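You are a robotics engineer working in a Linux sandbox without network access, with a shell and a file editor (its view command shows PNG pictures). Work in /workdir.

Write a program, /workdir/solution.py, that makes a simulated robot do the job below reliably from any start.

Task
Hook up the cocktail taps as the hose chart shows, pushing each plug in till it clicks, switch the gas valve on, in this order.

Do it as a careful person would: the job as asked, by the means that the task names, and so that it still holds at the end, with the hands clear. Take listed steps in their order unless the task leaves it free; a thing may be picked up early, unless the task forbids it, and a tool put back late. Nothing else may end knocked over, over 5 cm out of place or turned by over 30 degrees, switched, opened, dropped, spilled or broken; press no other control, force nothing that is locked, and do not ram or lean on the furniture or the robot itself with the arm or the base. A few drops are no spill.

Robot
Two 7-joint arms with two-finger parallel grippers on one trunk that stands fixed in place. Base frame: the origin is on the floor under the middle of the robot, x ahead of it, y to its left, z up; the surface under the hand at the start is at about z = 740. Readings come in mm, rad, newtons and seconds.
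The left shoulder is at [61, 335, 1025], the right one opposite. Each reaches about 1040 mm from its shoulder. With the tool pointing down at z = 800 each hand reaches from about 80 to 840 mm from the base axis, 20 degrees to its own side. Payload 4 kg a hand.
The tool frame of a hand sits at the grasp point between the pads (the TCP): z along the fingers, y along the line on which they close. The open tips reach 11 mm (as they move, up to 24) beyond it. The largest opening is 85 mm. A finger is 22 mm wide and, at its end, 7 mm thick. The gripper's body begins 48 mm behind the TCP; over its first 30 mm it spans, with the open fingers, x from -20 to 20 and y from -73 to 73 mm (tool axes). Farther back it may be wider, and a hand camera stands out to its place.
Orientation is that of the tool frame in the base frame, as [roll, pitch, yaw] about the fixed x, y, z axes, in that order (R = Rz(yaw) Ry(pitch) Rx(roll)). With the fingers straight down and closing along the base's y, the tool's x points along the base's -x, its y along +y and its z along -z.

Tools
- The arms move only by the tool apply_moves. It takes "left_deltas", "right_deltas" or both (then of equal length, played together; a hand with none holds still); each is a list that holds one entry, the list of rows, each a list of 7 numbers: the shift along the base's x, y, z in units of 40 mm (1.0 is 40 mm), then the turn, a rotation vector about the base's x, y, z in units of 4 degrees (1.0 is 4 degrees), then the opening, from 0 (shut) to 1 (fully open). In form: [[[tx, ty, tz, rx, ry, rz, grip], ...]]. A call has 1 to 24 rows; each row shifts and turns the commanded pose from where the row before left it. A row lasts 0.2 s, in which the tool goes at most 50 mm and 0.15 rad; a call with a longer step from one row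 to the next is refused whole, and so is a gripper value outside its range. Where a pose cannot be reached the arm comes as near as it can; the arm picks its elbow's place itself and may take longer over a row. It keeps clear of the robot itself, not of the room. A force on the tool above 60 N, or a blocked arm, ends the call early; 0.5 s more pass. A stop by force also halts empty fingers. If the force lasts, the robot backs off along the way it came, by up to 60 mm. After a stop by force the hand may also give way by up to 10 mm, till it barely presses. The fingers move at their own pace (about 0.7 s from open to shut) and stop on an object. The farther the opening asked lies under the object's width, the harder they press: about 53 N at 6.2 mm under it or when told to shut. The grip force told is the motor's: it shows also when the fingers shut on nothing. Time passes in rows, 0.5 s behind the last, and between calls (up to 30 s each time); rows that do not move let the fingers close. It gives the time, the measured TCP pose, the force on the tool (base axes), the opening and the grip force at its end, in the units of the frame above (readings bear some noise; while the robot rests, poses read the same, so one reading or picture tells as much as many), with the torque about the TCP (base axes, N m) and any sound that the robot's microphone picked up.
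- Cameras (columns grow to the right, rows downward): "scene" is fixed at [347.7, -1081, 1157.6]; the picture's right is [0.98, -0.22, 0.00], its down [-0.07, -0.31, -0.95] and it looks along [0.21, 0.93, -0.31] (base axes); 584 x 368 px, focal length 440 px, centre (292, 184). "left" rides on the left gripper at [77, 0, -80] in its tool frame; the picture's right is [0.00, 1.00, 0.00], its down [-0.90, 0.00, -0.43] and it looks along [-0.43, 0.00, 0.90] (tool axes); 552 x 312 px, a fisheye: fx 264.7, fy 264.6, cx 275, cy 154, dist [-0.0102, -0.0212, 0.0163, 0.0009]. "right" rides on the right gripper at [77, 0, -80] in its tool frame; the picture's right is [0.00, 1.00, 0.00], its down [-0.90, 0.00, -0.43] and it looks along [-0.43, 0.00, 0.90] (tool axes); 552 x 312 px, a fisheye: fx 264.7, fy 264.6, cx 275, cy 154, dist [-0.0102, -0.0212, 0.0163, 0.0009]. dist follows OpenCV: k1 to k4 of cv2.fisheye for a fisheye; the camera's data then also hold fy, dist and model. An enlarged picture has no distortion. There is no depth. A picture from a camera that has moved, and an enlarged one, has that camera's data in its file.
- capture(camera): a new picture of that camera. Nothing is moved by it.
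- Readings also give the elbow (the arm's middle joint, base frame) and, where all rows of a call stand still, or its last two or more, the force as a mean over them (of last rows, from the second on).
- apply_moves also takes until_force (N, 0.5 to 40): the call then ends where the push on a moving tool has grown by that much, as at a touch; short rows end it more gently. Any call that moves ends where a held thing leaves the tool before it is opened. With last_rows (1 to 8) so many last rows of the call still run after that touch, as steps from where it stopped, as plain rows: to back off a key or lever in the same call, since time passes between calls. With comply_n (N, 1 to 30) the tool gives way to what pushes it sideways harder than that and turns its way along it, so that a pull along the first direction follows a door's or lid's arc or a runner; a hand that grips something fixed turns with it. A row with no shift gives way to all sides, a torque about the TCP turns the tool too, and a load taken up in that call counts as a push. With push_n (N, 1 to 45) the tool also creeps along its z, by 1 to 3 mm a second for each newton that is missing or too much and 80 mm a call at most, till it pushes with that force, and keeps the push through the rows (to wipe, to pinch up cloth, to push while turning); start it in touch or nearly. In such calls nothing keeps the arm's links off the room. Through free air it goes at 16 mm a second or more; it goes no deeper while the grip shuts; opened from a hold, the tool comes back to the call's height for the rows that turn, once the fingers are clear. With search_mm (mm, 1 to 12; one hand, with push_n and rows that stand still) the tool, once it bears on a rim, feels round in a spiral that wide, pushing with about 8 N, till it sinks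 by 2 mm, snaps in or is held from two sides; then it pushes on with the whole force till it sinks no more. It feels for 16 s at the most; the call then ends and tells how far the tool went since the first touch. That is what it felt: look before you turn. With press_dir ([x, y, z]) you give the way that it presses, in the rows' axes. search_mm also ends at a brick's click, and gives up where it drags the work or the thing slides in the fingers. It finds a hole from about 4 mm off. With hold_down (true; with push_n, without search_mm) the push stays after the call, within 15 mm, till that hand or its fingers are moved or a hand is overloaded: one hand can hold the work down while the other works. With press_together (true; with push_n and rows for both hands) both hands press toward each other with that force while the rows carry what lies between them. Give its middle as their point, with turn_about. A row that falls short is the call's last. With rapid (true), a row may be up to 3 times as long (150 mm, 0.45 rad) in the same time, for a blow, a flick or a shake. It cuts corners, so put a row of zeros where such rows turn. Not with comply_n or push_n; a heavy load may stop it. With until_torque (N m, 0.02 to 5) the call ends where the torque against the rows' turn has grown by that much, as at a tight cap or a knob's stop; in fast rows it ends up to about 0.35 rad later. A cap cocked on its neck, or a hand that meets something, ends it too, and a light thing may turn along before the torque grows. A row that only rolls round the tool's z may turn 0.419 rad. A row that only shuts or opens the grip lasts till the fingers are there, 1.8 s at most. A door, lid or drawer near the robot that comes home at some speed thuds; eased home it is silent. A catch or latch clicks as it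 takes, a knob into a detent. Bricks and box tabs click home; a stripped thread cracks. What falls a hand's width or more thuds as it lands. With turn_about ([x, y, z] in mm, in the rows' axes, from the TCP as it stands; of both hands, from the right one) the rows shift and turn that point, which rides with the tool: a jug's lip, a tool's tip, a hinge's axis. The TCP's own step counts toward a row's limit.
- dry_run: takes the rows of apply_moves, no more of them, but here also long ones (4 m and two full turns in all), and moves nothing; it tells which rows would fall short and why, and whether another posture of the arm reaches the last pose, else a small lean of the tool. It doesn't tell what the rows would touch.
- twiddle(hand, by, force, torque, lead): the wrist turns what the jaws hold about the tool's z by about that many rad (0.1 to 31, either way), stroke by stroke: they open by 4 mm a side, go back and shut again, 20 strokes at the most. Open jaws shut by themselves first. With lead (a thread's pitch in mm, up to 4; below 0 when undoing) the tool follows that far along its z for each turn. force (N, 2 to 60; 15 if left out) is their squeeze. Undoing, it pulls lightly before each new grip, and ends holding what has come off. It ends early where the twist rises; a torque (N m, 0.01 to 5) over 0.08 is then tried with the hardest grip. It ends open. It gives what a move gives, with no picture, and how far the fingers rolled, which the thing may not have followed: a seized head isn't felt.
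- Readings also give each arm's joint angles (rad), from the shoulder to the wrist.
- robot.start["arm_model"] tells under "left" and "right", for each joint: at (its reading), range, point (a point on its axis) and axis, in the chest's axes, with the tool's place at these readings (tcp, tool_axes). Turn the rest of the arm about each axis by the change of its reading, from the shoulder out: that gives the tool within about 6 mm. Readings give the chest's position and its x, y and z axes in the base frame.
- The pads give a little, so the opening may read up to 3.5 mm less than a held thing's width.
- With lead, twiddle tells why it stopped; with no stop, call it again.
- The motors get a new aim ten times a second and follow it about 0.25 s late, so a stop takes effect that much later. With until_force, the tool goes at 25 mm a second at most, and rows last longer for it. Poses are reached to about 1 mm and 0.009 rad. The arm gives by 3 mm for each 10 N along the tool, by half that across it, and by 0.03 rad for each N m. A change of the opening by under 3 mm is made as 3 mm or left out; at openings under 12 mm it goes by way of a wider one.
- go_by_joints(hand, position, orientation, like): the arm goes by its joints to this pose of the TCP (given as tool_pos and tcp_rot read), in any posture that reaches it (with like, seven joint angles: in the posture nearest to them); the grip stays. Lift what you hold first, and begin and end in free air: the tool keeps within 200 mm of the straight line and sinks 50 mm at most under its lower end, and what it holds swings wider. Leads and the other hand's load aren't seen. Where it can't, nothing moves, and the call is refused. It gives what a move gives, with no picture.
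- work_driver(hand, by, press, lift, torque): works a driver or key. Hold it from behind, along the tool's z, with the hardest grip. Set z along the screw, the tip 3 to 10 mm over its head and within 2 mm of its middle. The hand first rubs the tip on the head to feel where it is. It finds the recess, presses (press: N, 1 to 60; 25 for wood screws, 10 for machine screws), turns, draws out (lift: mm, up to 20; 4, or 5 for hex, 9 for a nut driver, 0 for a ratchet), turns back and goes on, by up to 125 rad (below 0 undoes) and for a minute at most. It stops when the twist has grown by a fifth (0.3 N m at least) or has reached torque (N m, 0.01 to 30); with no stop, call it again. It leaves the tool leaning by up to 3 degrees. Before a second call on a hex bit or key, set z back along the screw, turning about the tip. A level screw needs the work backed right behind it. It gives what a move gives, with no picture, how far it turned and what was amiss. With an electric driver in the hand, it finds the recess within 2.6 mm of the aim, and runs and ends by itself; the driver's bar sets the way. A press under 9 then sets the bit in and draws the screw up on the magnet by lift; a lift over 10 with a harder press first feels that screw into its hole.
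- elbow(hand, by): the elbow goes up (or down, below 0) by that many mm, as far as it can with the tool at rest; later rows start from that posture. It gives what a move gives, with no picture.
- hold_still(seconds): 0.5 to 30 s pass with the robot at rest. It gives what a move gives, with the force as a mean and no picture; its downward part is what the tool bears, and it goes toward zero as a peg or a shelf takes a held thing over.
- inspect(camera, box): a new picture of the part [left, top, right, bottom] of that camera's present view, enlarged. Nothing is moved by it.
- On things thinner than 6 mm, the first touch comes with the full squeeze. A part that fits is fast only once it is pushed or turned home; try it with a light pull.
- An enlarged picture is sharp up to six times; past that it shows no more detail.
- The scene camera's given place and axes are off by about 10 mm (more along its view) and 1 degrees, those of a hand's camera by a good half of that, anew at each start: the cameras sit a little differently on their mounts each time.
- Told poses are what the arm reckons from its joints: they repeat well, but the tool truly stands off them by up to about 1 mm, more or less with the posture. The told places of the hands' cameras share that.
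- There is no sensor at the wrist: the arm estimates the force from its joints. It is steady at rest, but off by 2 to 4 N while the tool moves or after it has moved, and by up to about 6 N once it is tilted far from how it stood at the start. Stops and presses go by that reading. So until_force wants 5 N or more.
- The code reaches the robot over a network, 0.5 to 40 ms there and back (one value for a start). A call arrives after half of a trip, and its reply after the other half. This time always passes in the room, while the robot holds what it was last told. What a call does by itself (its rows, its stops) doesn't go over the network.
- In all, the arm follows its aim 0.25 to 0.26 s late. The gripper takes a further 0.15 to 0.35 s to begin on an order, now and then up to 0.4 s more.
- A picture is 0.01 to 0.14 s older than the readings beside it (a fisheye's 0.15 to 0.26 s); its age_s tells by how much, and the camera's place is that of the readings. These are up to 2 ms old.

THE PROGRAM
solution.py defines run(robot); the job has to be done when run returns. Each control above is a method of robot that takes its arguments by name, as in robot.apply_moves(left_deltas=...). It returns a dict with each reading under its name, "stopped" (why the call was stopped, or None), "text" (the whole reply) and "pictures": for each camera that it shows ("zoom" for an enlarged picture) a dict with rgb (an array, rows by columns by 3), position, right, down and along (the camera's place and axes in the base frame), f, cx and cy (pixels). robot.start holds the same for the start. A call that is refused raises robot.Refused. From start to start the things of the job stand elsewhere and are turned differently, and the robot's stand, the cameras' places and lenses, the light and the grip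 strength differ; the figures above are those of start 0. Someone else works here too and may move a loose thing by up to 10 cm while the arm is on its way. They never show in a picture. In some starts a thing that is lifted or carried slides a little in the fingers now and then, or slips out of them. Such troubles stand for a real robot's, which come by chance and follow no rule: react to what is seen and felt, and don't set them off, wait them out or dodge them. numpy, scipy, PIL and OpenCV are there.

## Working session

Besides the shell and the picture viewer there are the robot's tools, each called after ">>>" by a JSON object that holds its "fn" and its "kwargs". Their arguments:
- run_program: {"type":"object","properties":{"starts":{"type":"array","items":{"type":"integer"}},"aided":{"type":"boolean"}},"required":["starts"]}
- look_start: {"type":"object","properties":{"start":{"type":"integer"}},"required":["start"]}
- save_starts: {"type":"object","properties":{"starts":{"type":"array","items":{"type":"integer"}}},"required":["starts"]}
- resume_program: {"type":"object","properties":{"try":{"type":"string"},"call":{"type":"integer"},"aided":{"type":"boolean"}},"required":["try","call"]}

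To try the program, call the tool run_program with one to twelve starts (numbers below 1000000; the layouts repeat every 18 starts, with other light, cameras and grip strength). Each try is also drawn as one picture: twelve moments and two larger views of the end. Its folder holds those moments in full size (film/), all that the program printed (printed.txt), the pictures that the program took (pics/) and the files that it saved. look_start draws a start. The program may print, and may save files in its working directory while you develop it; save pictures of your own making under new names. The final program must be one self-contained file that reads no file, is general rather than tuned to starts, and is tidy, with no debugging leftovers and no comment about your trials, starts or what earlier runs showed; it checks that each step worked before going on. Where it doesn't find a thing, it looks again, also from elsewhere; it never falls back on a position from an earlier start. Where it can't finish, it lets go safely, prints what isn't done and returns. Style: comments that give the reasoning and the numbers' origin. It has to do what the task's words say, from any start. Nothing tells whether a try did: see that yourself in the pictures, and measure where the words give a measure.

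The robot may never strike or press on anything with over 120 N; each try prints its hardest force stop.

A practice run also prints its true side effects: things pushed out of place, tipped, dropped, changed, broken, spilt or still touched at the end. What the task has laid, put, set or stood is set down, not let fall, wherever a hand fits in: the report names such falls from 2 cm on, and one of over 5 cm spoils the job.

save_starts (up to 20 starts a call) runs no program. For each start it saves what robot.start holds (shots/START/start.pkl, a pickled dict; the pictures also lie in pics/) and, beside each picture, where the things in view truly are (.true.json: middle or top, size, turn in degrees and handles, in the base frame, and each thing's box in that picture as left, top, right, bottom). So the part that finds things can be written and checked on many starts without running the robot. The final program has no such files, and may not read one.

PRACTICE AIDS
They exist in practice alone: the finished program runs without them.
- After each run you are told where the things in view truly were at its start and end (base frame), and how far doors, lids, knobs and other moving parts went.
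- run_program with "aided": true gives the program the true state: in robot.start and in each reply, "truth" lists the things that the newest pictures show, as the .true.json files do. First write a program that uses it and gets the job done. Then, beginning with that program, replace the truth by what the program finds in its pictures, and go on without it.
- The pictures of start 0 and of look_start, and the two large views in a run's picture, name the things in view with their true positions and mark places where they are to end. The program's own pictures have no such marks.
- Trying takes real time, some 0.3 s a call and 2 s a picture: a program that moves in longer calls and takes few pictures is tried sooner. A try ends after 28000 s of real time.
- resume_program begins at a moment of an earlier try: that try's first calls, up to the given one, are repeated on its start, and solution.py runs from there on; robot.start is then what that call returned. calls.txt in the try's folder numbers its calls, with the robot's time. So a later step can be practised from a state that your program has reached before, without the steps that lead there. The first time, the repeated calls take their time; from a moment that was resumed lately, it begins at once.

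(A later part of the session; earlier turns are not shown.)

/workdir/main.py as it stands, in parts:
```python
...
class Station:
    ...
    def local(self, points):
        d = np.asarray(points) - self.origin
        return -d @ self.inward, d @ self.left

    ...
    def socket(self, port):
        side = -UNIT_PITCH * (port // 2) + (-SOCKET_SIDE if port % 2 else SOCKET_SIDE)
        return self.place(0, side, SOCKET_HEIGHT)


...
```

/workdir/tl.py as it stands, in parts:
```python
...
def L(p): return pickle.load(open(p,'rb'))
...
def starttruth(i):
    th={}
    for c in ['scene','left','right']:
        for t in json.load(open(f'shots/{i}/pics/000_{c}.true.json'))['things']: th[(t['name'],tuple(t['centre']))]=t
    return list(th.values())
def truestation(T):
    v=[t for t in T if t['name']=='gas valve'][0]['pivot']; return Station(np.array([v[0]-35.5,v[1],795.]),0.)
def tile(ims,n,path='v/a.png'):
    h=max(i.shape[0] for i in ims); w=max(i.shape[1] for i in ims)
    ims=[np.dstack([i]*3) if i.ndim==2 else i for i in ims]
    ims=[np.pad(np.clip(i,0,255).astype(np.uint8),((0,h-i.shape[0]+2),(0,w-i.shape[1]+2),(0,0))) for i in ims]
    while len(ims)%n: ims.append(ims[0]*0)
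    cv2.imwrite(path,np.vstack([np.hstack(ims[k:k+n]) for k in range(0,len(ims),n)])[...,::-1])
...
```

```bash
cd /workdir && cat > lg.py <<'EOF'
import sys,re
f=sys.argv[1]; a=float(sys.argv[2]) if len(sys.argv)>2 else 0; b=float(sys.argv[3]) if len(sys.argv)>3 else 1e9
W=int(sys.argv[4]) if len(sys.argv)>4 else 200
prev=None
for l in open(f if f.endswith('txt') else f'runs/{f}/log.txt'):
    l=l.rstrip(); m=re.match(r'\s*(\d+) c(\d+)',l)
    if m and not a<=int(m[1])<=b: continue
    l=re.sub(r"(left|right) joints allow a turn about the tool's z of: \[[^\]]*\] ?",'',l)
    l=re.sub(r"stops so far: \d+(, the hardest at \d+ N)? ?",'',l)
    if re.search(r'! ?((left|right) F|$)',l): continue
    l=l.replace('the force on the tool changed by as much as was asked','TOUCH').replace('tool went since the first touch','went')
    l=re.sub(r"; the commanded pose .*?(?= (left|right) F)",'',l); l=re.sub(r"stopped in row 4 \(\w+ hand\): it sank and bears again.*?(?= (left|right) F)",'sank',l)
    l=re.sub(r'stopped in row (\d+) \(\w+ hand\):',r'r\1',l); l=re.sub(r'\(the readings are.*?\)','',l)
    if re.search(r'heard: snap sank|push_home -> True|insert -> True',l) and W<=200:
        if 'push_home' not in l: continue
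    l=re.sub(r' s0\.[78]\d>','>',l).replace(' -> ',' ').replace('look_closely','lc').replace('[ 8. -0.]','').replace('[8. 0.]','').replace('a-2.0 o28 ','').replace('right','R').replace('left','L')
    l=re.sub(r' dz \[.*? +(-?[\d.]+) *\]$',r' dz\1',l); l=re.sub(r' +',' ',l).strip()
    if re.search(r'draw_out \[|fetch <',l) and W<=200: continue
    key=re.sub(r'^\d+ c\d+ \w+ v\d+','',l)
    if key!=prev: print(l[:W])
    prev=key
EOF
python3 lg.py 010_start3 44 400
```

```text
47 c28 survey v14 <r 78,-679 y-93> <r 141,93 y93> <r 54,-445 y-78> <r 39,-133 y87> <w 207,-220 y85> <w 129,-582 y-99> <w 43,-41 y81> <w 160,-763 y-86> <w 210,46 y82> <w 281,-496 y-99>
47 c28 choose (<w 43,-41 y81> (3 6) (3 6 white))
54 c30 lc v15 top <w 42,-40 y80>
60 c34 close_on [L tow [ 4. -22.] c29] True gap 15.3 dz0.2
64 c36 ! r6 the held thing L the tool L F[1.0, 0.1, 0.8] g0.0
69 c38 tow <w 88,-26 y80>
70 c40 lc v16 top <w 85,-25 y84>
77 c44 close_on [L up c2] True gap 15.3 dz0.6
79 c48 watch v18 (<w 125,-568 y-97> <w 161,-763 y-82> <w 281,-496 y-99 s0.65>)
85 c52 watch v20 (<w 118,-500 y-91> <w 281,-497 y-99 s0.64>)
85 c52 draw_out <w 118,-500 y-91>
85 c52 insert [L up c2] <w 85,-25 y84> 3
92 c56 sight_held v21 mid [-0.6 -0.8 14.8] tilt 9.0 gap 15.3 sock [ 0. -0.2 -0.2]
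100 c58 push_home True tcp (16.2,-199.7,71.9)
105 c66 survey v26 <r 78,-680 y-93> <r 141,93 y92> <r 64,-447 y103> <r 39,-133 y86> <w 222,-220 y89> <w 97,-591 y-61> <w 161,-763 y-81> <w 210,46 y82> <w 282,-496 y-98 s0.66>
110 c68 lc v27 top <w 96,-591 y-62>
116 c72 close_on [R a-6 o23 up c12] True gap 15.9 dz0.9
116 c72 insert [R a-6 o23 up c12] <w 96,-591 y-62> 6
122 c75 sight_held v28 mid [-4.1 -0.4 13.6] tilt 16.2 gap 15.9 sock [ 0. -0.2 0.2]
134 c77 push_home True tcp (21.6,-480.0,71.7)
139 c86 survey v34 <r 77,-680 y-95> <r 141,93 y93> <r 63,-448 y-85> <r 39,-133 y87> <w 239,-221 y90> <w 161,-763 y-81> <w 210,46 y83> <w 281,-496 y-98 s0.65>
139 c86 choose (<r 39,-133 y87> (1 4) (1 4 red))
146 c88 lc v35 top <r 38,-132 y86>
153 c92 close_on [L tow [ 2. -22.] c29] True gap 14.7 dz0.8
161 c96 tow <r 90,-99 y86>
162 c98 lc v36 top <r 89,-99 y89>
168 c102 close_on [L up c2] True gap 14.7 dz0.4
171 c105 watch v37 (<r 66,-642 y-94>)
183 c109 watch v38 (<r 67,-450 y-79>)
188 c112 watch v39 (<r 66,-450 y-83>)
188 c112 draw_out None
198 c116 tow <r 90,125 y89>
202 c125 survey v47 <r 66,-642 y-94 s0.00> <r 142,93 y93> <r 67,-448 y-79> <w 240,-222 y90> <w 160,-762 y-81> <w 210,45 y82> <w 281,-496 y-98 s0.66> <r 94,126 y87>
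207 c135 survey v56 <r 66,-642 y-94 s0.00> <r 141,92 y93> <r 67,-449 y-78> <w 240,-222 y90> <w 160,-762 y-81> <w 210,45 y83> <w 281,-497 y-99 s0.65> <r 93,126 y87>
211 c143 survey v63 <r 82,-326 y92> <r 141,94 y93> <r 65,-448 y-82 s0.65> <w 239,-221 y90> <w 161,-762 y-82> <w 210,46 y82> <w 282,-495 y-97> <r 94,127 y88>
211 c143 choose (<r 82,-326 y92> (1 4) (1 4 red))
219 c145 lc v64 None <r 82,-326 y92>
222 c153 survey v71 <r 82,-326 y92 s0.00> <r 141,93 y91> <r 68,-449 y-77> <w 240,-221 y90> <w 160,-763 y-81> <w 210,46 y83> <w 281,-497 y-98> <r 94,126 y88>
226 c160 survey v77 <r 82,-326 y92 s0.00> <r 141,93 y91> <r 67,-449 y-76> <w 239,-221 y90> <w 160,-762 y-81> <w 209,45 y84> <w 282,-496 y-95> <r 93,126 y88>
231 c167 survey v83 <r 82,-332 y94> <r 141,94 y91> <r 55,-415 y-78> <w 239,-221 y90> <w 161,-762 y-81> <w 210,45 y82> <w 282,-497 y-98 s0.58> <r 93,126 y88>
237 c169 lc v84 None <r 82,-332 y94>
241 c175 survey v89 <r 82,-318 y94> <r 141,93 y93> <r 68,-449 y-76> <w 239,-221 y90> <w 160,-762 y-86> <w 210,45 y83> <w 281,-497 y-100> <r 93,126 y87>
249 c178 lc v90 None <r 82,-318 y94>
253 c186 survey v97 <r 82,-318 y94 s0.00> <r 142,93 y91> <r 67,-448 y-76> <w 240,-221 y90> <w 160,-762 y-86> <w 211,45 y82> <w 281,-496 y-99 s0.66> <r 94,126 y87>
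257 c194 survey v104 <r 82,-318 y94 s0.00> <r 141,92 y92> <r 67,-449 y-78> <w 239,-222 y90> <w 160,-764 y-82> <w 210,44 y83> <w 281,-497 y-99 s0.66> <r 93,125 y88>
261 c200 survey v109 <r 82,-322 y-86> <r 141,93 y93> <r 55,-416 y-78> <w 239,-221 y90> <w 161,-762 y-81> <w 210,46 y82> <w 282,-495 y-98> <r 93,126 y88>
267 c203 lc v110 None <r 82,-322 y-86>
271 c211 survey v117 <r 82,-322 y-86 s0.00> <r 141,93 y92> <r 68,-449 y-76> <w 240,-221 y90> <w 160,-763 y-80> <w 210,46 y83> <w 282,-496 y-101> <r 94,126 y88>
275 c219 survey v124 <r 82,-322 y-86 s0.00> <r 141,92 y92> <r 67,-450 y-79> <w 239,-222 y90> <w 160,-762 y-81> <w 210,45 y83> <w 281,-497 y-98 s0.67> <r 93,125 y87>
279 c226 survey v130 <r 82,-322 y-86 s0.00> <r 142,93 y93> <r 55,-416 y-79> <w 240,-221 y90> <w 161,-762 y-83> <w 211,46 y81> <w 281,-497 y-98 s0.62> <r 94,126 y87>
283 c234 survey v137 <r 82,-322 y-86 s0.00> <r 141,93 y93> <r 68,-448 y-77> <w 239,-221 y90> <w 161,-762 y-81> <w 210,46 y83> <w 282,-496 y-98 s0.67> <r 93,126 y87>
288 c243 survey v145 <r 82,-322 y-86 s0.00> <r 141,92 y92> <r 67,-449 y-77> <w 239,-222 y90> <w 160,-762 y-81> <w 210,45 y83> <w 281,-497 y-99 s0.66> <r 93,126 y88>
293 c249 survey v150 <r 83,-316 y91> <r 141,93 y93> <r 56,-416 y-78> <w 239,-221 y90 s0.68> <w 160,-762 y-83> <w 210,46 y82> <w 282,-496 y-98> <r 93,126 y88>
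300 c251 lc v151 None <r 83,-316 y91>
304 c260 survey v159 <r 83,-316 y91 s0.00> <r 142,93 y92> <r 68,-449 y-77> <w 240,-221 y89> <w 160,-763 y-82> <w 210,45 y83> <w 281,-496 y-98 s0.66> <r 94,126 y88>
310 c268 survey v166 <r 83,-316 y91 s0.00> <r 141,92 y92> <r 67,-449 y-75> <w 239,-222 y90> <w 160,-762 y-82> <w 210,44 y83> <w 281,-497 y-98 s0.66> <r 93,125 y87>
315 c275 survey v172 <r 83,-326 y92> <r 142,94 y92> <r 56,-416 y-76> <w 240,-220 y90> <w 161,-763 y-81> <w 210,46 y82> <w 282,-497 y-98 s0.64> <r 94,127 y88>
323 c277 lc v173 None <r 83,-326 y92>
327 c283 survey v178 <r 55,-417 y102> <r 141,93 y91> <r 68,-449 y-77> <w 240,-221 y90> <w 161,-763 y-81> <w 210,46 y83> <w 282,-496 y-98> <r 93,127 y88>
335 c286 lc v179 top <r 55,-418 y-81>
343 c290 ! r4 TOUCH R F[-0.4, -0.4, 4.5] g20.4
346 c291 close_on [R a-30 o20 tow [ 1. 10.] c79] False gap 0.0 dz8.7
351 c295 lc v180 top <r 52,-418 y-80>
357 c299 close_on [R a-30 o20 tow [ 2. 10.] c60] True gap 9.3 dz0.3
370 c304 tow <r 159,-490 y-80>
```

View /workdir/runs/010_start3/film.png

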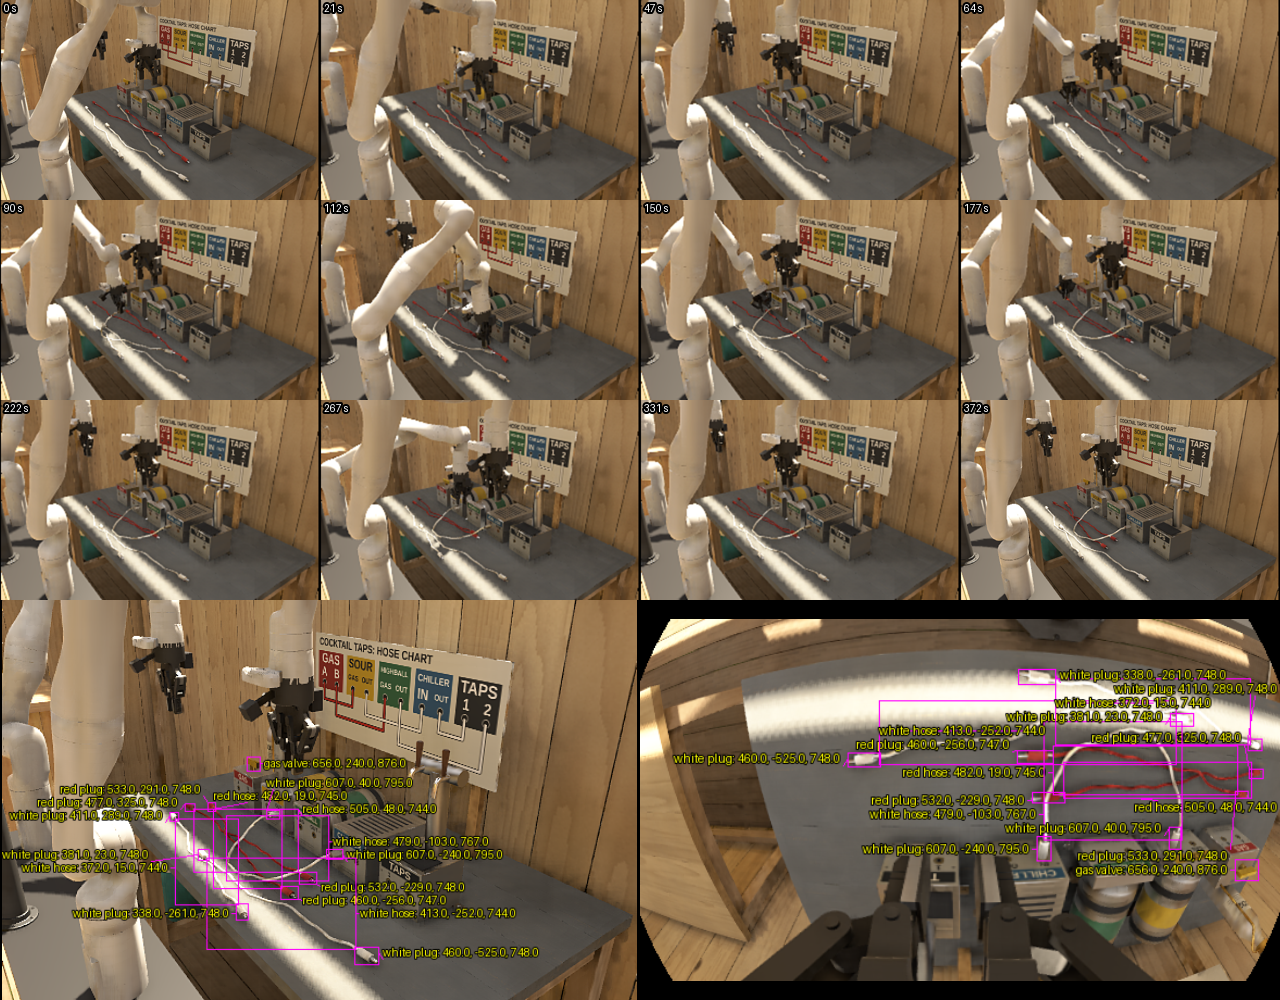

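```bash
cd /workdir && python3 lg.py 010_start5 44 420 170; echo; python3 lg.py 010_start9 44 720 150 | grep -v survey
```

```text
49 c23 calibrate [519.4 189.8 795. ] 0.03 [array([ 75.1, -0.3, -80.9]), array([ 66.7, 2.4, -74.9])]
53 c30 survey v16 <r 168,-165 y94> <r 44,99 y86> <r 71,-448 y-97> <r 81,-706 y-83> <w 21,-41 y75> <w 215,-140 y116> <w 125,-670 y-95> <w 297,-506 y-135> <w ?> <w 256,-89 
59 c38 survey v23 <r 169,-166 y93> <r 44,99 y86> <r 72,-448 y-96> <r 81,-706 y-83> <w 20,-42 y79> <w 215,-140 y116> <w 125,-670 y-95> <w 297,-506 y-131 s0.65> <w 284,-637
59 c38 choose (<r 44,99 y86> (0 2) (0 2 red))
66 c40 lc v24 top <r 43,99 y85>
73 c44 close_on [L tow [ 1. -16.] c26] True gap 15.4 dz-0.2
81 c48 tow <r 90,110 y85>
82 c50 lc v25 top <r 93,110 y91>
88 c54 close_on [L up c1] True gap 16.0 dz1.2
91 c57 watch v26 (<r 68,-433 y-94>)
97 c60 watch v27 (<r 63,-364 y-86>)
97 c60 draw_out <r 63,-364 y-86>
97 c60 insert [L up c1] <r 93,110 y91> 0
103 c63 sight_held v28 mid [-2. -0.2 17. ] tilt 7.3 gap 16.0 sock [ 0. -0.2 0.2]
109 c65 push_home True tcp (15.5,29.7,73.0)
114 c75 survey v35 <r 168,-166 y94> <r 33,-365 y-81> <r 80,-706 y-83> <w 22,-38 y64> <w 215,-140 y115> <w 125,-671 y-94> <w 296,-506 y-135> <w 283,-637 y-93 s0.60> <w 255
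122 c78 lc v36 top <r 32,-366 y-80>
129 c82 ! r1 the held thing L the tool R F[-3.8, -0.7, 7.1] g0.0
130 c82 close_on [R tow [ 5. 28.] c30] True gap 0.0 dz5.4
133 c84 poise R
145 c88 lc v37 top <r 23,-364 y-76>
152 c92 close_on [R a-6 o23 tow [ 7. 27.] c42] True gap 0.0 dz6.2
156 c94 poise R
168 c98 lc v38 top <r 16,-362 y-73>
175 c102 close_on [R a-30 o20 tow [ 8. 27.] c48] True gap 5.1 dz1.1
184 c107 tow <r 90,-370 y-72>
186 c109 lc v39 top <r 87,-371 y-73>
192 c113 close_on [R a2 o23 up c9] True gap 14.7 dz1.3
192 c113 insert [R a2 o23 up c9] <r 87,-371 y-73> 2
200 c117 sight_held v40 mid [ 1.5 -0.6 17.5] tilt 8.0 gap 14.7 sock [0. 0. 0.5]
206 c119 push_home True tcp (14.3,-139.4,73.5)
215 c127 survey v45 <r 197,-170 y105> <r 80,-706 y-83> <w 25,22 y-130> <w 239,-150 y126> <w 124,-670 y-95> <w 296,-506 y-135 s0.00> <w 283,-637 y-91 s0.58> <w 255,-89 y87
221 c136 survey v53 <r 196,-171 y106> <r 80,-705 y-83> <w 26,21 y-123> <w 239,-150 y123> <w 125,-670 y-95> <w 288,-447 y-107> <w 283,-637 y-92 s0.68> <w 282,-90 y98>
221 c136 choose (<w 125,-670 y-95> (8 7) (7 8 white))
228 c138 lc v54 top <w 124,-670 y-96>
234 c142 close_on [R up c1] True gap 14.7 dz1.3
238 c146 watch v56 (<w 27,23 y49> <w 239,-150 y124> <w 282,-90 y98 s0.00>)
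243 c149 watch v57 (<w 199,-200 y101> <w 282,-90 y98 s0.00>)
248 c154 watch v60 (<w 188,-268 y97 s0.60> <w 296,-449 y-114> <w 282,-89 y98>)
254 c158 watch v62 (<w 175,-338 y100> <w 289,-452 y-114>)
259 c162 watch v64 (<w 164,-407 y98> <w 290,-451 y-114>)
259 c162 draw_out <w 164,-407 y98>
259 c162 insert [R up c1] <w 124,-670 y-96> 8
267 c166 sight_held v65 mid [-1.3 -0.6 18. ] tilt 7.2 gap 14.7 sock [ 0. -0.5 0.2]
269 c168 ! the R went: [11.5, -0.1, -0.2] sank R F[-4.7, 1.2, 1.1] g14.7
274 c168 push_home False tcp (17.6,-650.3,74.3)
277 c171 sight_held v66 mid [ 0.1 -0.5 18.3] tilt -1.2 gap 14.7 sock [ 0. -0.2 0. ]
290 c177 tow <w 120,-759 y0>
290 c177 insert False
292 c184 survey v72 <r 190,-169 y103> <r 81,-706 y-83> <w 26,22 y52> <w 178,-303 y69> <w 290,-452 y-112> <w 284,-637 y-86 s0.65> <w 282,-89 y98 s0.00> <w 150,-816 y-55>
299 c186 lc v73 top <w 150,-815 y-56>
305 c190 close_on [R up c1] True gap 16.0 dz1.2
305 c190 insert [R up c1] <w 150,-815 y-56> 8
310 c193 sight_held v74 mid [-0.6 -0.3 15.5] tilt 8.5 gap 16.0 sock [0. 0. 0.2]
317 c195 push_home True tcp (16.2,-650.3,73.1)
322 c204 survey v80 <r 190,-168 y103> <r 80,-706 y-83> <w 26,22 y55> <w 183,-275 y66> <w 290,-452 y-112> <w 286,-636 y-84 s0.62> <w 282,-89 y98 s0.00>
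332 c207 lc v81 top <w 181,-274 y66>
339 c211 close_on [R a-6 o23 up c11] True gap 16.0 dz0.9
339 c211 insert [R a-6 o23 up c11] <w 181,-274 y66> 7
345 c214 sight_held v82 mid [-6.8 -0.3 18.3] tilt 6.8 gap 15.7 sock [ 0. -0.2 0.5]
351 c216 push_home True tcp (17.9,-540.5,72.3)
358 c227 survey v90 <r 190,-168 y102> <r 81,-706 y-84> <w 25,22 y48> <w 290,-452 y-112 s0.00> <w 286,-636 y-84 s0.00> <w 273,-89 y96 s0.62>
363 c234 survey v96 <r 190,-168 y103> <r 81,-706 y-83> <w 26,18 y-134> <w 290,-452 y-112 s0.00> <w 286,-636 y-84 s0.00> <w 274,-90 y97>
369 c240 survey v101 <r 190,-168 y103> <r 80,-706 y-83> <w 25,22 y54> <w 290,-452 y-112 s0.00> <w 286,-636 y-84 s0.00> <w 274,-90 y97 s0.00>
369 c240 choose (<w 25,22 y54> (3 6) (3 6 white))
376 c242 lc v102 top <w 25,21 y-128 s0.50>
387 c247 close_on [L a30 o18 tow [-17. 22.] c39] True gap 4.8 dz-0.1
387 c248 ! heard: thud L F[0.0, 1.0, -0.8] g4.8
395 c251 ! heard: thud L F[0.7, 0.4, 0.0] g17.9
396 c251 tow <w 110,-10 y-128 s0.50>
397 c253 lc v103 None <w 110,-10 y-128 s0.50>
402 c258 survey v107 <r 190,-168 y102> <r 80,-706 y-83> <w 110,-10 y-128 s0.00> <w 290,-452 y-112 s0.00> <w 286,-636 y-84 s0.00> <w 274,-90 y97 s0.00>
406 c263 survey v111 <r 190,-169 y103> <r 80,-705 y-83> <w 110,-10 y-128 s0.00> <w 290,-452 y-112 s0.00> <w 286,-636 y-84 s0.00> <w 274,-90 y97 s0.00>
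411 c268 survey v115 <r 190,-168 y104> <r 81,-706 y-83> <w 110,-10 y-128 s0.00> <w 290,-452 y-112 s0.00> <w 286,-636 y-84 s0.00> <w 274,-90 y97 s0.00>
416 c273 survey v119 <r 190,-169 y103> <r 80,-706 y-83> <w 110,-10 y-128 s0.00> <w 290,-452 y-112 s0.00> <w 286,-636 y-84 s0.00> <w 274,-90 y97 s0.00>
420 c278 survey v123 <r 190,-169 y104> <r 80,-706 y-83> <w 110,-10 y-128 s0.00> <w 290,-452 y-112 s0.00> <w 286,-636 y-84 s0.00> <w 274,-90 y97 s0.00>

48 c28 choose (<r 91,-113 y104> (1 4) (1 4 red))
55 c30 lc v15 top <r 90,-113 y97 s0.68>
61 c34 close_on [L up c2] True gap 16.0 dz1.1
64 c37 watch v16 (<r 80,-698 y-79> <r 36,-654 y-81>)
75 c41 watch v17 (<r 81,-698 y-77> <r 52,-483 y-82>)
80 c44 watch v18 (<r 57,-415 y-82>)
85 c48 watch v20 (<r 175,-159 y99> <r 61,-344 y-83>)
85 c48 draw_out <r 61,-344 y-83>
85 c48 insert [L up c2] <r 90,-113 y97 s0.68> 1
93 c52 sight_held v21 mid [-3.3 -0.3 18.4] tilt 6.5 gap 16.0 sock [ 0. -0.2 -0.5]
95 c54 ! the L went: [7.2, 0.2, 0.4] sank L F[0.3, -1.0, -1.2] g16.0
98 c54 push_home False tcp (23.4,-30.2,73.8)
101 c57 sight_held v22 mid [-2.8 -0.2 18.2] tilt 4.3 gap 16.0 sock [ 0. -0.5 -0.2]
103 c59 ! the L went: [9.1, 0.2, 0.2] sank L F[-0.3, 0.1, -0.6] g16.0
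106 c59 push_home False tcp (22.2,-30.2,73.7)
109 c62 sight_held v23 mid [-1.5 -0.5 17.3] tilt 2.7 gap 16.0 sock [ 0. -0.2 -0.2]
114 c64 push_home True tcp (17.1,-29.9,73.0)
127 c77 lc v31 top <r 31,-412 y-69>
134 c81 close_on [R tow [10. 26.] c35] True gap 14.8 dz-0.
142 c85 tow <r 90,-430 y-69>
144 c87 lc v32 top <r 90,-431 y-68>
149 c91 close_on [R up c2] True gap 14.8 dz1.1
149 c91 insert [R up c2] <r 90,-431 y-68> 4
157 c95 sight_held v33 mid [-2.6 0.4 16.3] tilt 12.9 gap 14.8 sock [0. 0. 0.2]
158 c97 ! the R went: [7.1, 0.1, 1.1] sank R F[0.8, -0.7, -1.6] g14.8
162 c97 push_home False tcp (24.4,-309.9,72.9)
165 c100 sight_held v34 mid [-2.2 0.4 16.2] tilt 12.2 gap 14.8 sock [0. 0. 0.2]
171 c102 push_home True tcp (19.8,-309.7,72.9)
190 c137 choose (<w 114,50 y90> (3 6) (3 6 white))
198 c139 lc v65 top <w 115,50 y88 s0.67>
204 c143 close_on [L up c1] True gap 16.0 dz1.1
208 c147 watch v67 (<w 280,-568 y-103> <w 238,-208 y82 s0.00> <w 131,-494 y-104>)
213 c152 watch v70 (<w 280,-568 y-104> <w 238,-208 y82 s0.00> <w 156,-423 y-102>)
218 c155 watch v71 (<w 281,-569 y-101> <w 179,-350 y-110>)
218 c155 draw_out <w 179,-350 y-110>
218 c155 insert [L up c1] <w 115,50 y88 s0.67> 3
227 c159 sight_held v72 mid [-3.6 0.1 20.1] tilt 5.6 gap 16.0 sock [ 0. 0. -0.2]
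228 c161 ! the L went: [10.3, -0.2, -0.1] sank L F[-2.6, 0.9, 2.8] g16.0
234 c161 push_home False tcp (19.4,-200.5,74.2)
237 c164 sight_held v73 mid [-8. -1.9 25. ] tilt 0.0 gap 16.0 sock [ 0. -0.5 -0.5]
251 c166 push_home True tcp (15.5,-199.2,72.4)
263 c175 lc v78 None <w 237,-207 y85>
274 c182 lc v83 top <w 238,-206 y88 s0.46>
277 c185 ! r5 TOUCH L F[0.8, -0.2, 2.0] g17.9
280 c186 close_on [L a30 o18 tow [0. 0.] c58] False gap 8.1 dz6.8
287 c190 tow <w 271,-190 y88 s0.46>
289 c192 lc v84 top <w 271,-191 y92>
295 c196 close_on [L up c1] True gap 16.0 dz1.1
295 c196 insert [L up c1] <w 271,-191 y92> 6
304 c200 sight_held v85 mid [-5.7 0.1 21.9] tilt 1.2 gap 16.0 sock [ 0. -0.2 -0.5]
305 c202 ! L hand out of reach, approached as far as the arm can: row 4 (row 4: joint 4 at its end (1 is at the shoulder); short by 0.0 mm and 0.0 rad
305 c202 joints [ 0.7 1.4 -0.8 0.1 -2.4 -1.8 -0.8] [-1.6 0.7 -1.8 1.5 -2.4 -1.8 -0.1] [547.2, -141.3, 817.0] [347.9, -559.1, 1111.0]
314 c202 push_home False tcp (22.7,-481.4,77.0)
317 c205 sight_held v86 mid [-9.9 0.2 26.3] tilt 0.4 gap 15.7 sock [ 0. -0.7 -0.8]
318 c207 ! the L went: [12.8, 1.0, -6.9] sank L F[-2.0, 2.7, 3.0] g15.7
335 c207 push_home False tcp (18.8,-480.6,74.1)
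338 c210 sight_held v87 mid [-10.6 0.1 27.1] tilt -1.9 gap 15.7 sock [ 0. -0.5 -0.8]
340 c212 ! the L went: [12.5, 0.8, -8.4] sank L F[-2.4, 2.5, -1.0] g15.7
352 c212 push_home False tcp (18.1,-480.0,73.4)
363 c218 tow <w 101,-446 y1>
363 c218 insert False
378 c229 lc v94 top <w 113,-436 y11 s0.64>
390 c234 close_on [R up c1] True gap 15.7 dz1.
390 c234 insert [R up c1] <w 113,-436 y11 s0.64> 6
394 c237 sight_held v95 mid [-3.3 0.2 15.7] tilt 13.3 gap 15.7 sock [-0. 0.2 0.2]
395 c239 ! the R went: [8.8, 0.1, 0.9] sank R F[-2.5, 1.2, -0.8] g15.7
398 c239 push_home False tcp (25.7,-480.0,71.5)
401 c242 sight_held v96 mid [-1. 0.3 13.3] tilt 12.8 gap 15.7 sock [0. 0. 0.5]
408 c244 push_home True tcp (15.8,-479.1,71.1)
414 c252 choose (<w 104,-636 y-70> (8 7) (7 8 white))
420 c254 lc v102 top <w 103,-636 y-73>
423 c257 ! r5 TOUCH R F[-0.4, -0.2, 4.1] g27.7
426 c258 close_on [R up c43] False gap 14.8 dz6.5
434 c262 tow <w 141,-655 y-73>
436 c264 lc v103 top <w 140,-654 y-76>
443 c268 close_on [R up c1] True gap 15.1 dz1.
446 c271 watch v104 (<w 217,-44 y86>)
446 c272 ! r17 TOUCH R F[2.5, 9.2, 0.0] g15.1
452 c274 watch v105 (<w 217,-44 y82>)
452 c274 draw_out None
452 c275 ! r14 TOUCH R F[3.0, 14.7, 0.1] g15.1
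460 c277 tow <w 135,-726 y-76>
463 c283 choose (<r 45,-713 y-62> (2 0) (0 2 red))
469 c285 lc v111 top <r 44,-713 y-61>
475 c289 close_on [R a-30 o20 tow [5. 9.] c37] True gap 9.2 dz-0.1
488 c294 tow <r 200,-655 y-62>
495 c297 lc v112 None <r 200,-655 y-62>
510 c306 lc v118 top <r 232,-684 y-111>
516 c310 close_on [L a-6 o23 up c21] False gap 15.7 dz1.4
525 c315 tow <r 290,-671 y-111>
527 c317 lc v119 top <r 291,-671 y-120>
533 c321 close_on [L up c2] True gap 15.7 dz1.
536 c324 watch v120 ()
536 c324 draw_out <r 209,-155 y117 s0.55>
536 c324 insert [L up c2] <r 291,-671 y-120> 2
545 c328 sight_held v121 mid [-1.9 -0.3 16.7] tilt 12.4 gap 15.7 sock [ 0. 0. -0.2]
551 c330 push_home True tcp (20.2,-140.4,72.3)
582 c388 lc v172 top <r 213,-127 y112 s0.57>
589 c392 close_on [L a-30 o20 tow [0. 0.] c46] True gap 8.7 dz0.8
589 c393 ! r17 TOUCH L F[6.7, -1.7, 0.8] g8.7
597 c395 tow <r 252,-134 y112 s0.57>
599 c396 poise L
612 c400 lc v173 top <r 243,-144 y101>
615 c403 ! r5 TOUCH L F[0.8, -1.4, 2.4] g17.6
618 c404 close_on [L a30 o18 tow [0. 0.] c46] False gap 8.1 dz5.6
625 c408 tow <r 280,-145 y101>
627 c410 lc v174 top <r 275,-148 y110 s0.68>
633 c414 close_on [L up c1] True gap 15.7 dz0.9
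633 c414 insert [L up c1] <r 275,-148 y110 s0.68> 0
639 c417 sight_held v175 mid [-1.8 -0.3 18.7] tilt 5.9 gap 15.7 sock [-0. 0.2 -0.2]
641 c419 ! the L went: [10.0, 0.2, 0.0] sank L F[-1.6, -1.2, -3.2] g15.1
646 c419 push_home False tcp (18.8,30.0,74.0)
649 c422 sight_held v176 mid [-1.6 -0.5 20.3] tilt -3.6 gap 15.1 sock [ 0. -0.2 -0.5]
658 c427 ! heard: thud L F[2.2, -0.2, -0.6] g27.7
660 c427 tow <r 110,65 y-0 s0.68>
660 c427 insert False
668 c440 lc v187 top <r 84,34 y34 s0.66>
674 c444 close_on [L up c1] True gap 16.0 dz1.3
674 c444 insert [L up c1] <r 84,34 y34 s0.66> 0
678 c447 sight_held v188 mid [-1.2 -0.3 16.2] tilt 12.7 gap 16.0 sock [ 0. 0. -0.2]
684 c449 push_home True tcp (19.2,29.5,71.6)
696 c481 choose (<w 217,-590 y-92> (8 7) (7 8 white))
703 c483 lc v216 top <w 216,-592 y-88>
709 c487 close_on [R a2 o23 up c22] True gap 16.0 dz1.1
712 c492 watch v219 (<w 209,-856 y-68 s0.00> <w 233,-48 y88>)
```

View /workdir/runs/010_start5/film.png

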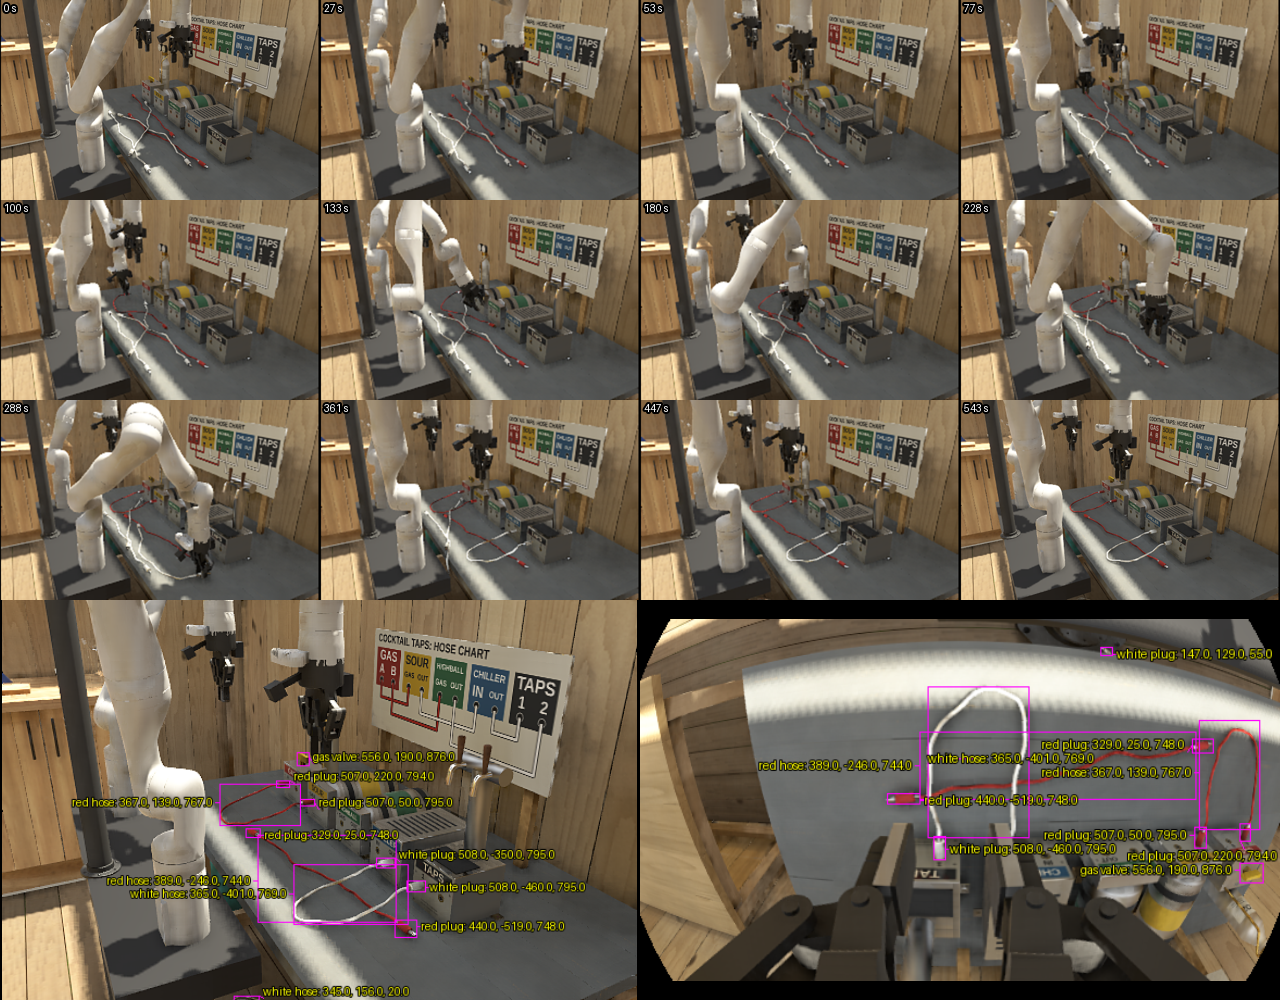

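View /workdir/runs/010_start9/film.png

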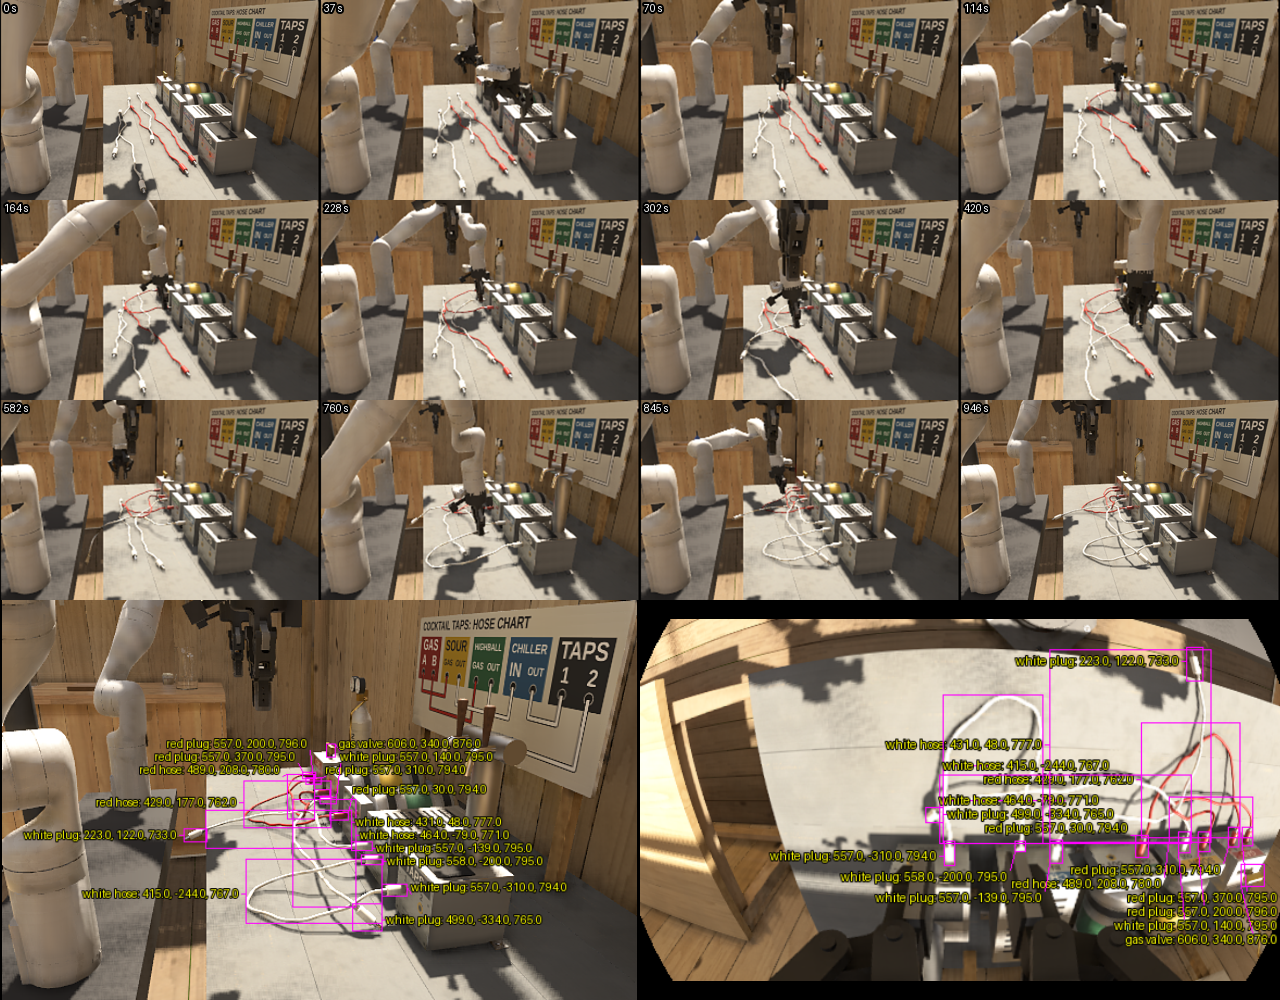

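```bash
cd /workdir && ls runs/010_start0/film; sed -n '219,225p' runs/010_start0/calls.txt | cut -c1-330; grep -n "c22[0-4] \|c259 \|c26[1-3] " runs/010_start0/log.txt | cut -c1-300; ls runs/010_start0/pics | wc -l; ls runs/010_start0/pics | sed -n '140,150p'; du -sh runs; df -h . | tail -1; nproc
```

```text
00_0s.png
01_28s.png
02_67s.png
03_91s.png
04_120s.png
05_181s.png
06_232s.png
07_324s.png
08_406s.png
09_507s.png
10_705s.png
11_755s.png
219 367.8 s inspect
220 370.9 s apply_moves
221 374.7 s apply_moves
222 376.8 s apply_moves
223 378.8 s apply_moves
224 380.5 s apply_moves
225 384.3 s apply_moves
236:  368 c220  ! left joints allow a turn about the tool's z of: [3.665, -3.316] left F[-0.4, 0.9, 0.3] g28.3
237:  371 c221  ! right joints allow a turn about the tool's z of: [2.094, -4.887] stops so far: 1 stopped in row 17 (right hand): the arm was blocked; the commanded pose is now the measured one right F[5.6, -12.0, 0.8] g16.1
238:  375 c222  ! right joints allow a turn about the tool's z of: [2.094, -4.887] stops so far: 1 stopped in row 6 (right hand): the force on the tool changed by as much as was asked; the commanded pose now lies on the row's line, as far along as the tool got right F[1.1, -7.9, -1.1] g16.1
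239:  377 c223  ! right joints allow a turn about the tool's z of: [2.094, -4.887] stops so far: 1 right F[0.1, -4.0, -0.1] g28.3
240:  379 c224  ! right joints allow a turn about the tool's z of: [2.094, -4.887] stops so far: 2, the hardest at 67 N stopped in row 5 (right hand): the force on the tool passed its limit at 67 N (the readings are from after the stop); the commanded pose is now the measured one right F[-2.6, 1.7, 
241:  380 c224  tow -> <r 102,-333 y-18 s0.78>
242:  380 c224 insert -> False
275:  431 c259  ! right joints allow a turn about the tool's z of: [1.571, -5.585] stops so far: 2, the hardest at 67 N right F[13.5, -14.5, 1.1] g28.1
276:  433 c259  close_on -> [right a-2.0 o28 up [ 8. -0.] c1] False gap 28.1 dz [ 3.1 -4.6 37. ]
278:  435 c261  ! right joints allow a turn about the tool's z of: [1.396, -5.76] stops so far: 2, the hardest at 67 N right F[32.7, -24.5, -19.9] g30.5
279:  437 c262  ! right joints allow a turn about the tool's z of: [1.745, -5.585] stops so far: 2, the hardest at 67 N right F[33.3, -15.4, -19.1] g30.7
280:  438 c262  poise right
281:  438 c263   ! right joints allow a turn about the tool's z of: [1.745, -5.411] stops so far: 3, the hardest at 87 N stopped in row 3 (right hand): the force on the tool passed its limit at 87 N (the readings are from after the stop); the commanded pose is now the measured one right F[-1.0, 1.4,
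542
245_zoom.png
247_zoom.json
247_zoom.png
255_zoom.json
255_zoom.png
263_zoom.json
263_zoom.png
264_zoom.json
264_zoom.png
265_zoom.json
265_zoom.png
972M	runs
/dev/vda        252G  2.4G   79G   3% /
2
```

```bash
cd /workdir && ./py -c "
from tl import *
ims=[cv2.imread(f'runs/010_start0/film/{n}')[...,::-1] for n in ('07_324s.png','08_406s.png')]+[cv2.imread(f'runs/010_start5/film/'+sorted(__import__('os').listdir('runs/010_start5/film'))[k])[...,::-1] for k in (6,8)]
print(ims[0].shape)
tile(ims,2)
s=L('runs/010_start0/state.pkl'); print(s['shoulder']); m=s['start']['arm_model']['right']
for k in m: print(k,np.round(m[k],2).tolist())
"
```

```text
(400, 640, 3)
{'left': array([  61.16592,  335.32456, 1024.5    ]), 'right': array([  62.33396, -334.77508, 1024.5    ])}
at [0.44, 0.62, 1.21, 1.33, -0.57, 1.56, -2.44]
range [[-3.05, 3.05], [-2.2, 2.2], [-3.05, 3.05], [0.03, 2.53], [-3.05, 3.05], [-2.04, 2.04], [-3.05, 3.05]]
point [[60.0, -330.0, -128.4], [62.3, -334.9, 0.0], [175.0, -288.4, 171.6], [288.5, -232.2, 339.7], [451.1, -362.6, 335.1], [532.1, -430.8, 334.5], [532.3, -430.7, 167.0]]
axis [[0.0, 0.0, 1.0], [-0.43, 0.9, 0.0], [-0.52, -0.25, -0.82], [0.54, 0.64, -0.54], [-0.76, 0.65, 0.01], [0.65, 0.76, -0.0], [-0.0, 0.0, 1.0]]Traceback (most recent call last):
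  File "<string>", line 7, in <module>
    for k in m: print(k,np.round(m[k],2).tolist())
                        ~~~~~~~~^^^^^^^^
    return _wrapfunc(a, 'round', decimals=decimals, out=out)
    return _wrapit(obj, method, *args, **kwds)
    result = getattr(arr, method)(*args, **kwds)
numpy._core._exceptions._UFuncOutputCastingError: Cannot cast ufunc 'multiply' output from dtype('float64') to dtype('bool') with casting rule 'same_kind'
```

View /workdir/v/a.png

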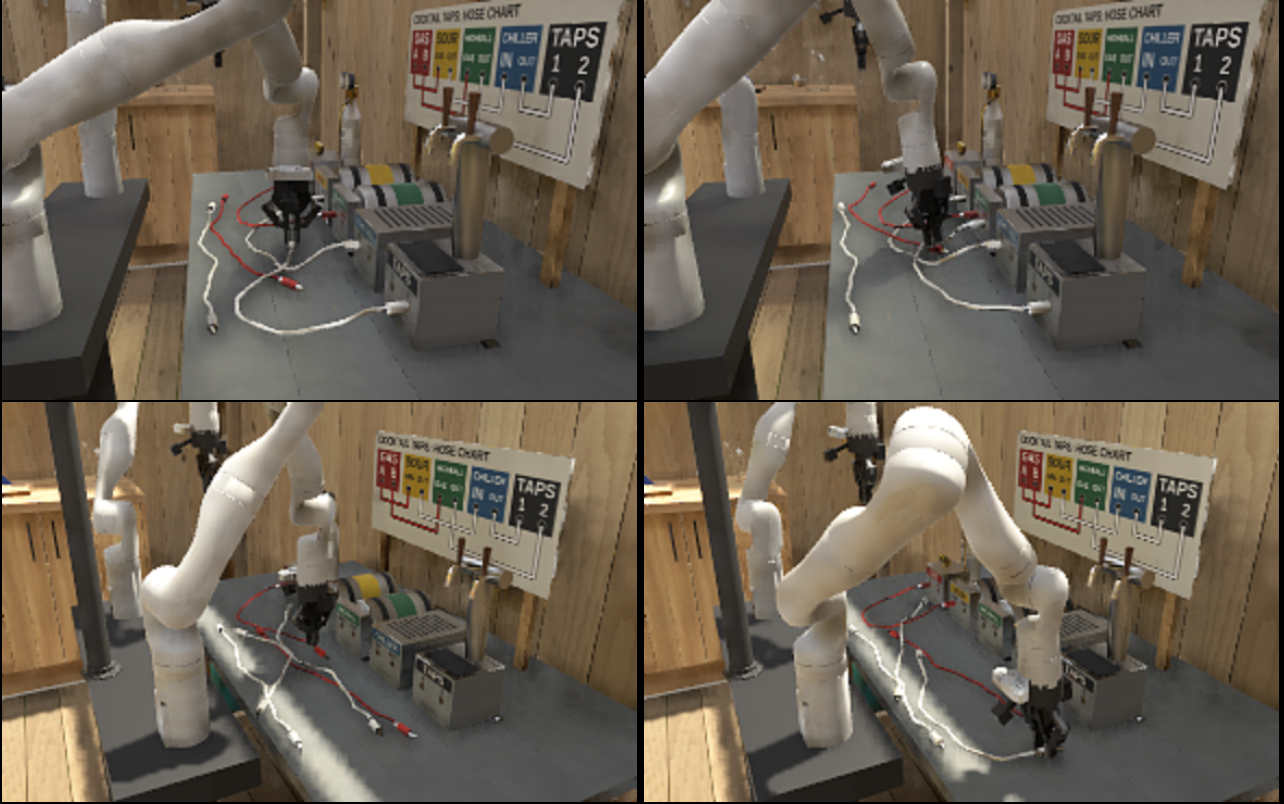

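```bash
cd /workdir && ./py - <<'EOF'
from tl import *
ims=[]
for i in range(18):
    T=starttruth(i)
    try: st=truestation(T)
    except Exception: print(i,'no valve'); continue
    im=np.full((200,640,3),60,np.uint8)
    P=lambda p:(int((250-st.local(p)[1])/2),int((st.local(p)[0]+30)/2))
    cv2.line(im,(0,15),(630,15),(200,200,200),1); cv2.line(im,(0,190),(630,190),(200,200,0),1)
    for k in range(10): cv2.circle(im,P(st.socket(k)),4,(255,200,0),-1)
    for t in T:
        col=(255,60,60) if t['name'][0]=='r' else (255,255,255)
        if 'hose' in t['name']:
            c=np.array(t['corners'])
            if i==0: print(t)
            cv2.polylines(im,[np.array([P(c[0]),P(np.array(t['centre'])),P(c[1])])],False,col,2)
        if 'plug' in t['name']: cv2.circle(im,P(np.array(t['centre'])),5,col,-1)
    cv2.putText(im,f"{i} {st.origin[:2]}",(440,180),0,0.5,(0,255,0),1)
    ims.append(im)
tile(ims,3)
EOF
```

```text
{'name': 'red hose', 'centre': [481.0, -24.0, 744.0], 'corners': [[454.0, 227.0, 748.0], [507.0, -275.0, 748.0], [507.0, -275.0, 748.0], [454.0, 227.0, 748.0]], 'top_z': 749.0, 'box': [371, 42, 553, 109]}
{'name': 'red hose', 'centre': [425.0, -66.0, 744.0], 'corners': [[393.0, 184.0, 748.0], [487.0, -309.0, 748.0], [487.0, -309.0, 748.0], [393.0, 184.0, 748.0]], 'top_z': 749.0, 'box': [348, 0, 553, 100]}
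{'name': 'white hose', 'centre': [531.0, -102.0, 744.0], 'corners': [[481.0, 145.0, 748.0], [580.0, -349.0, 748.0], [580.0, -349.0, 748.0], [481.0, 145.0, 748.0]], 'top_z': 749.0, 'box': [322, 55, 535, 135]}
{'name': 'white hose', 'centre': [434.0, -263.0, 745.0], 'corners': [[442.0, -13.0, 748.0], [452.0, -514.0, 748.0], [452.0, -514.0, 748.0], [442.0, -13.0, 748.0]], 'top_z': 749.0, 'box': [213, 11, 495, 69]}
{'name': 'white hose', 'centre': [361.0, -153.0, 744.0], 'corners': [[358.0, 99.0, 748.0], [364.0, -405.0, 748.0], [364.0, -405.0, 748.0], [358.0, 99.0, 748.0]], 'top_z': 749.0, 'box': [290, -31, 531, 44]}
```

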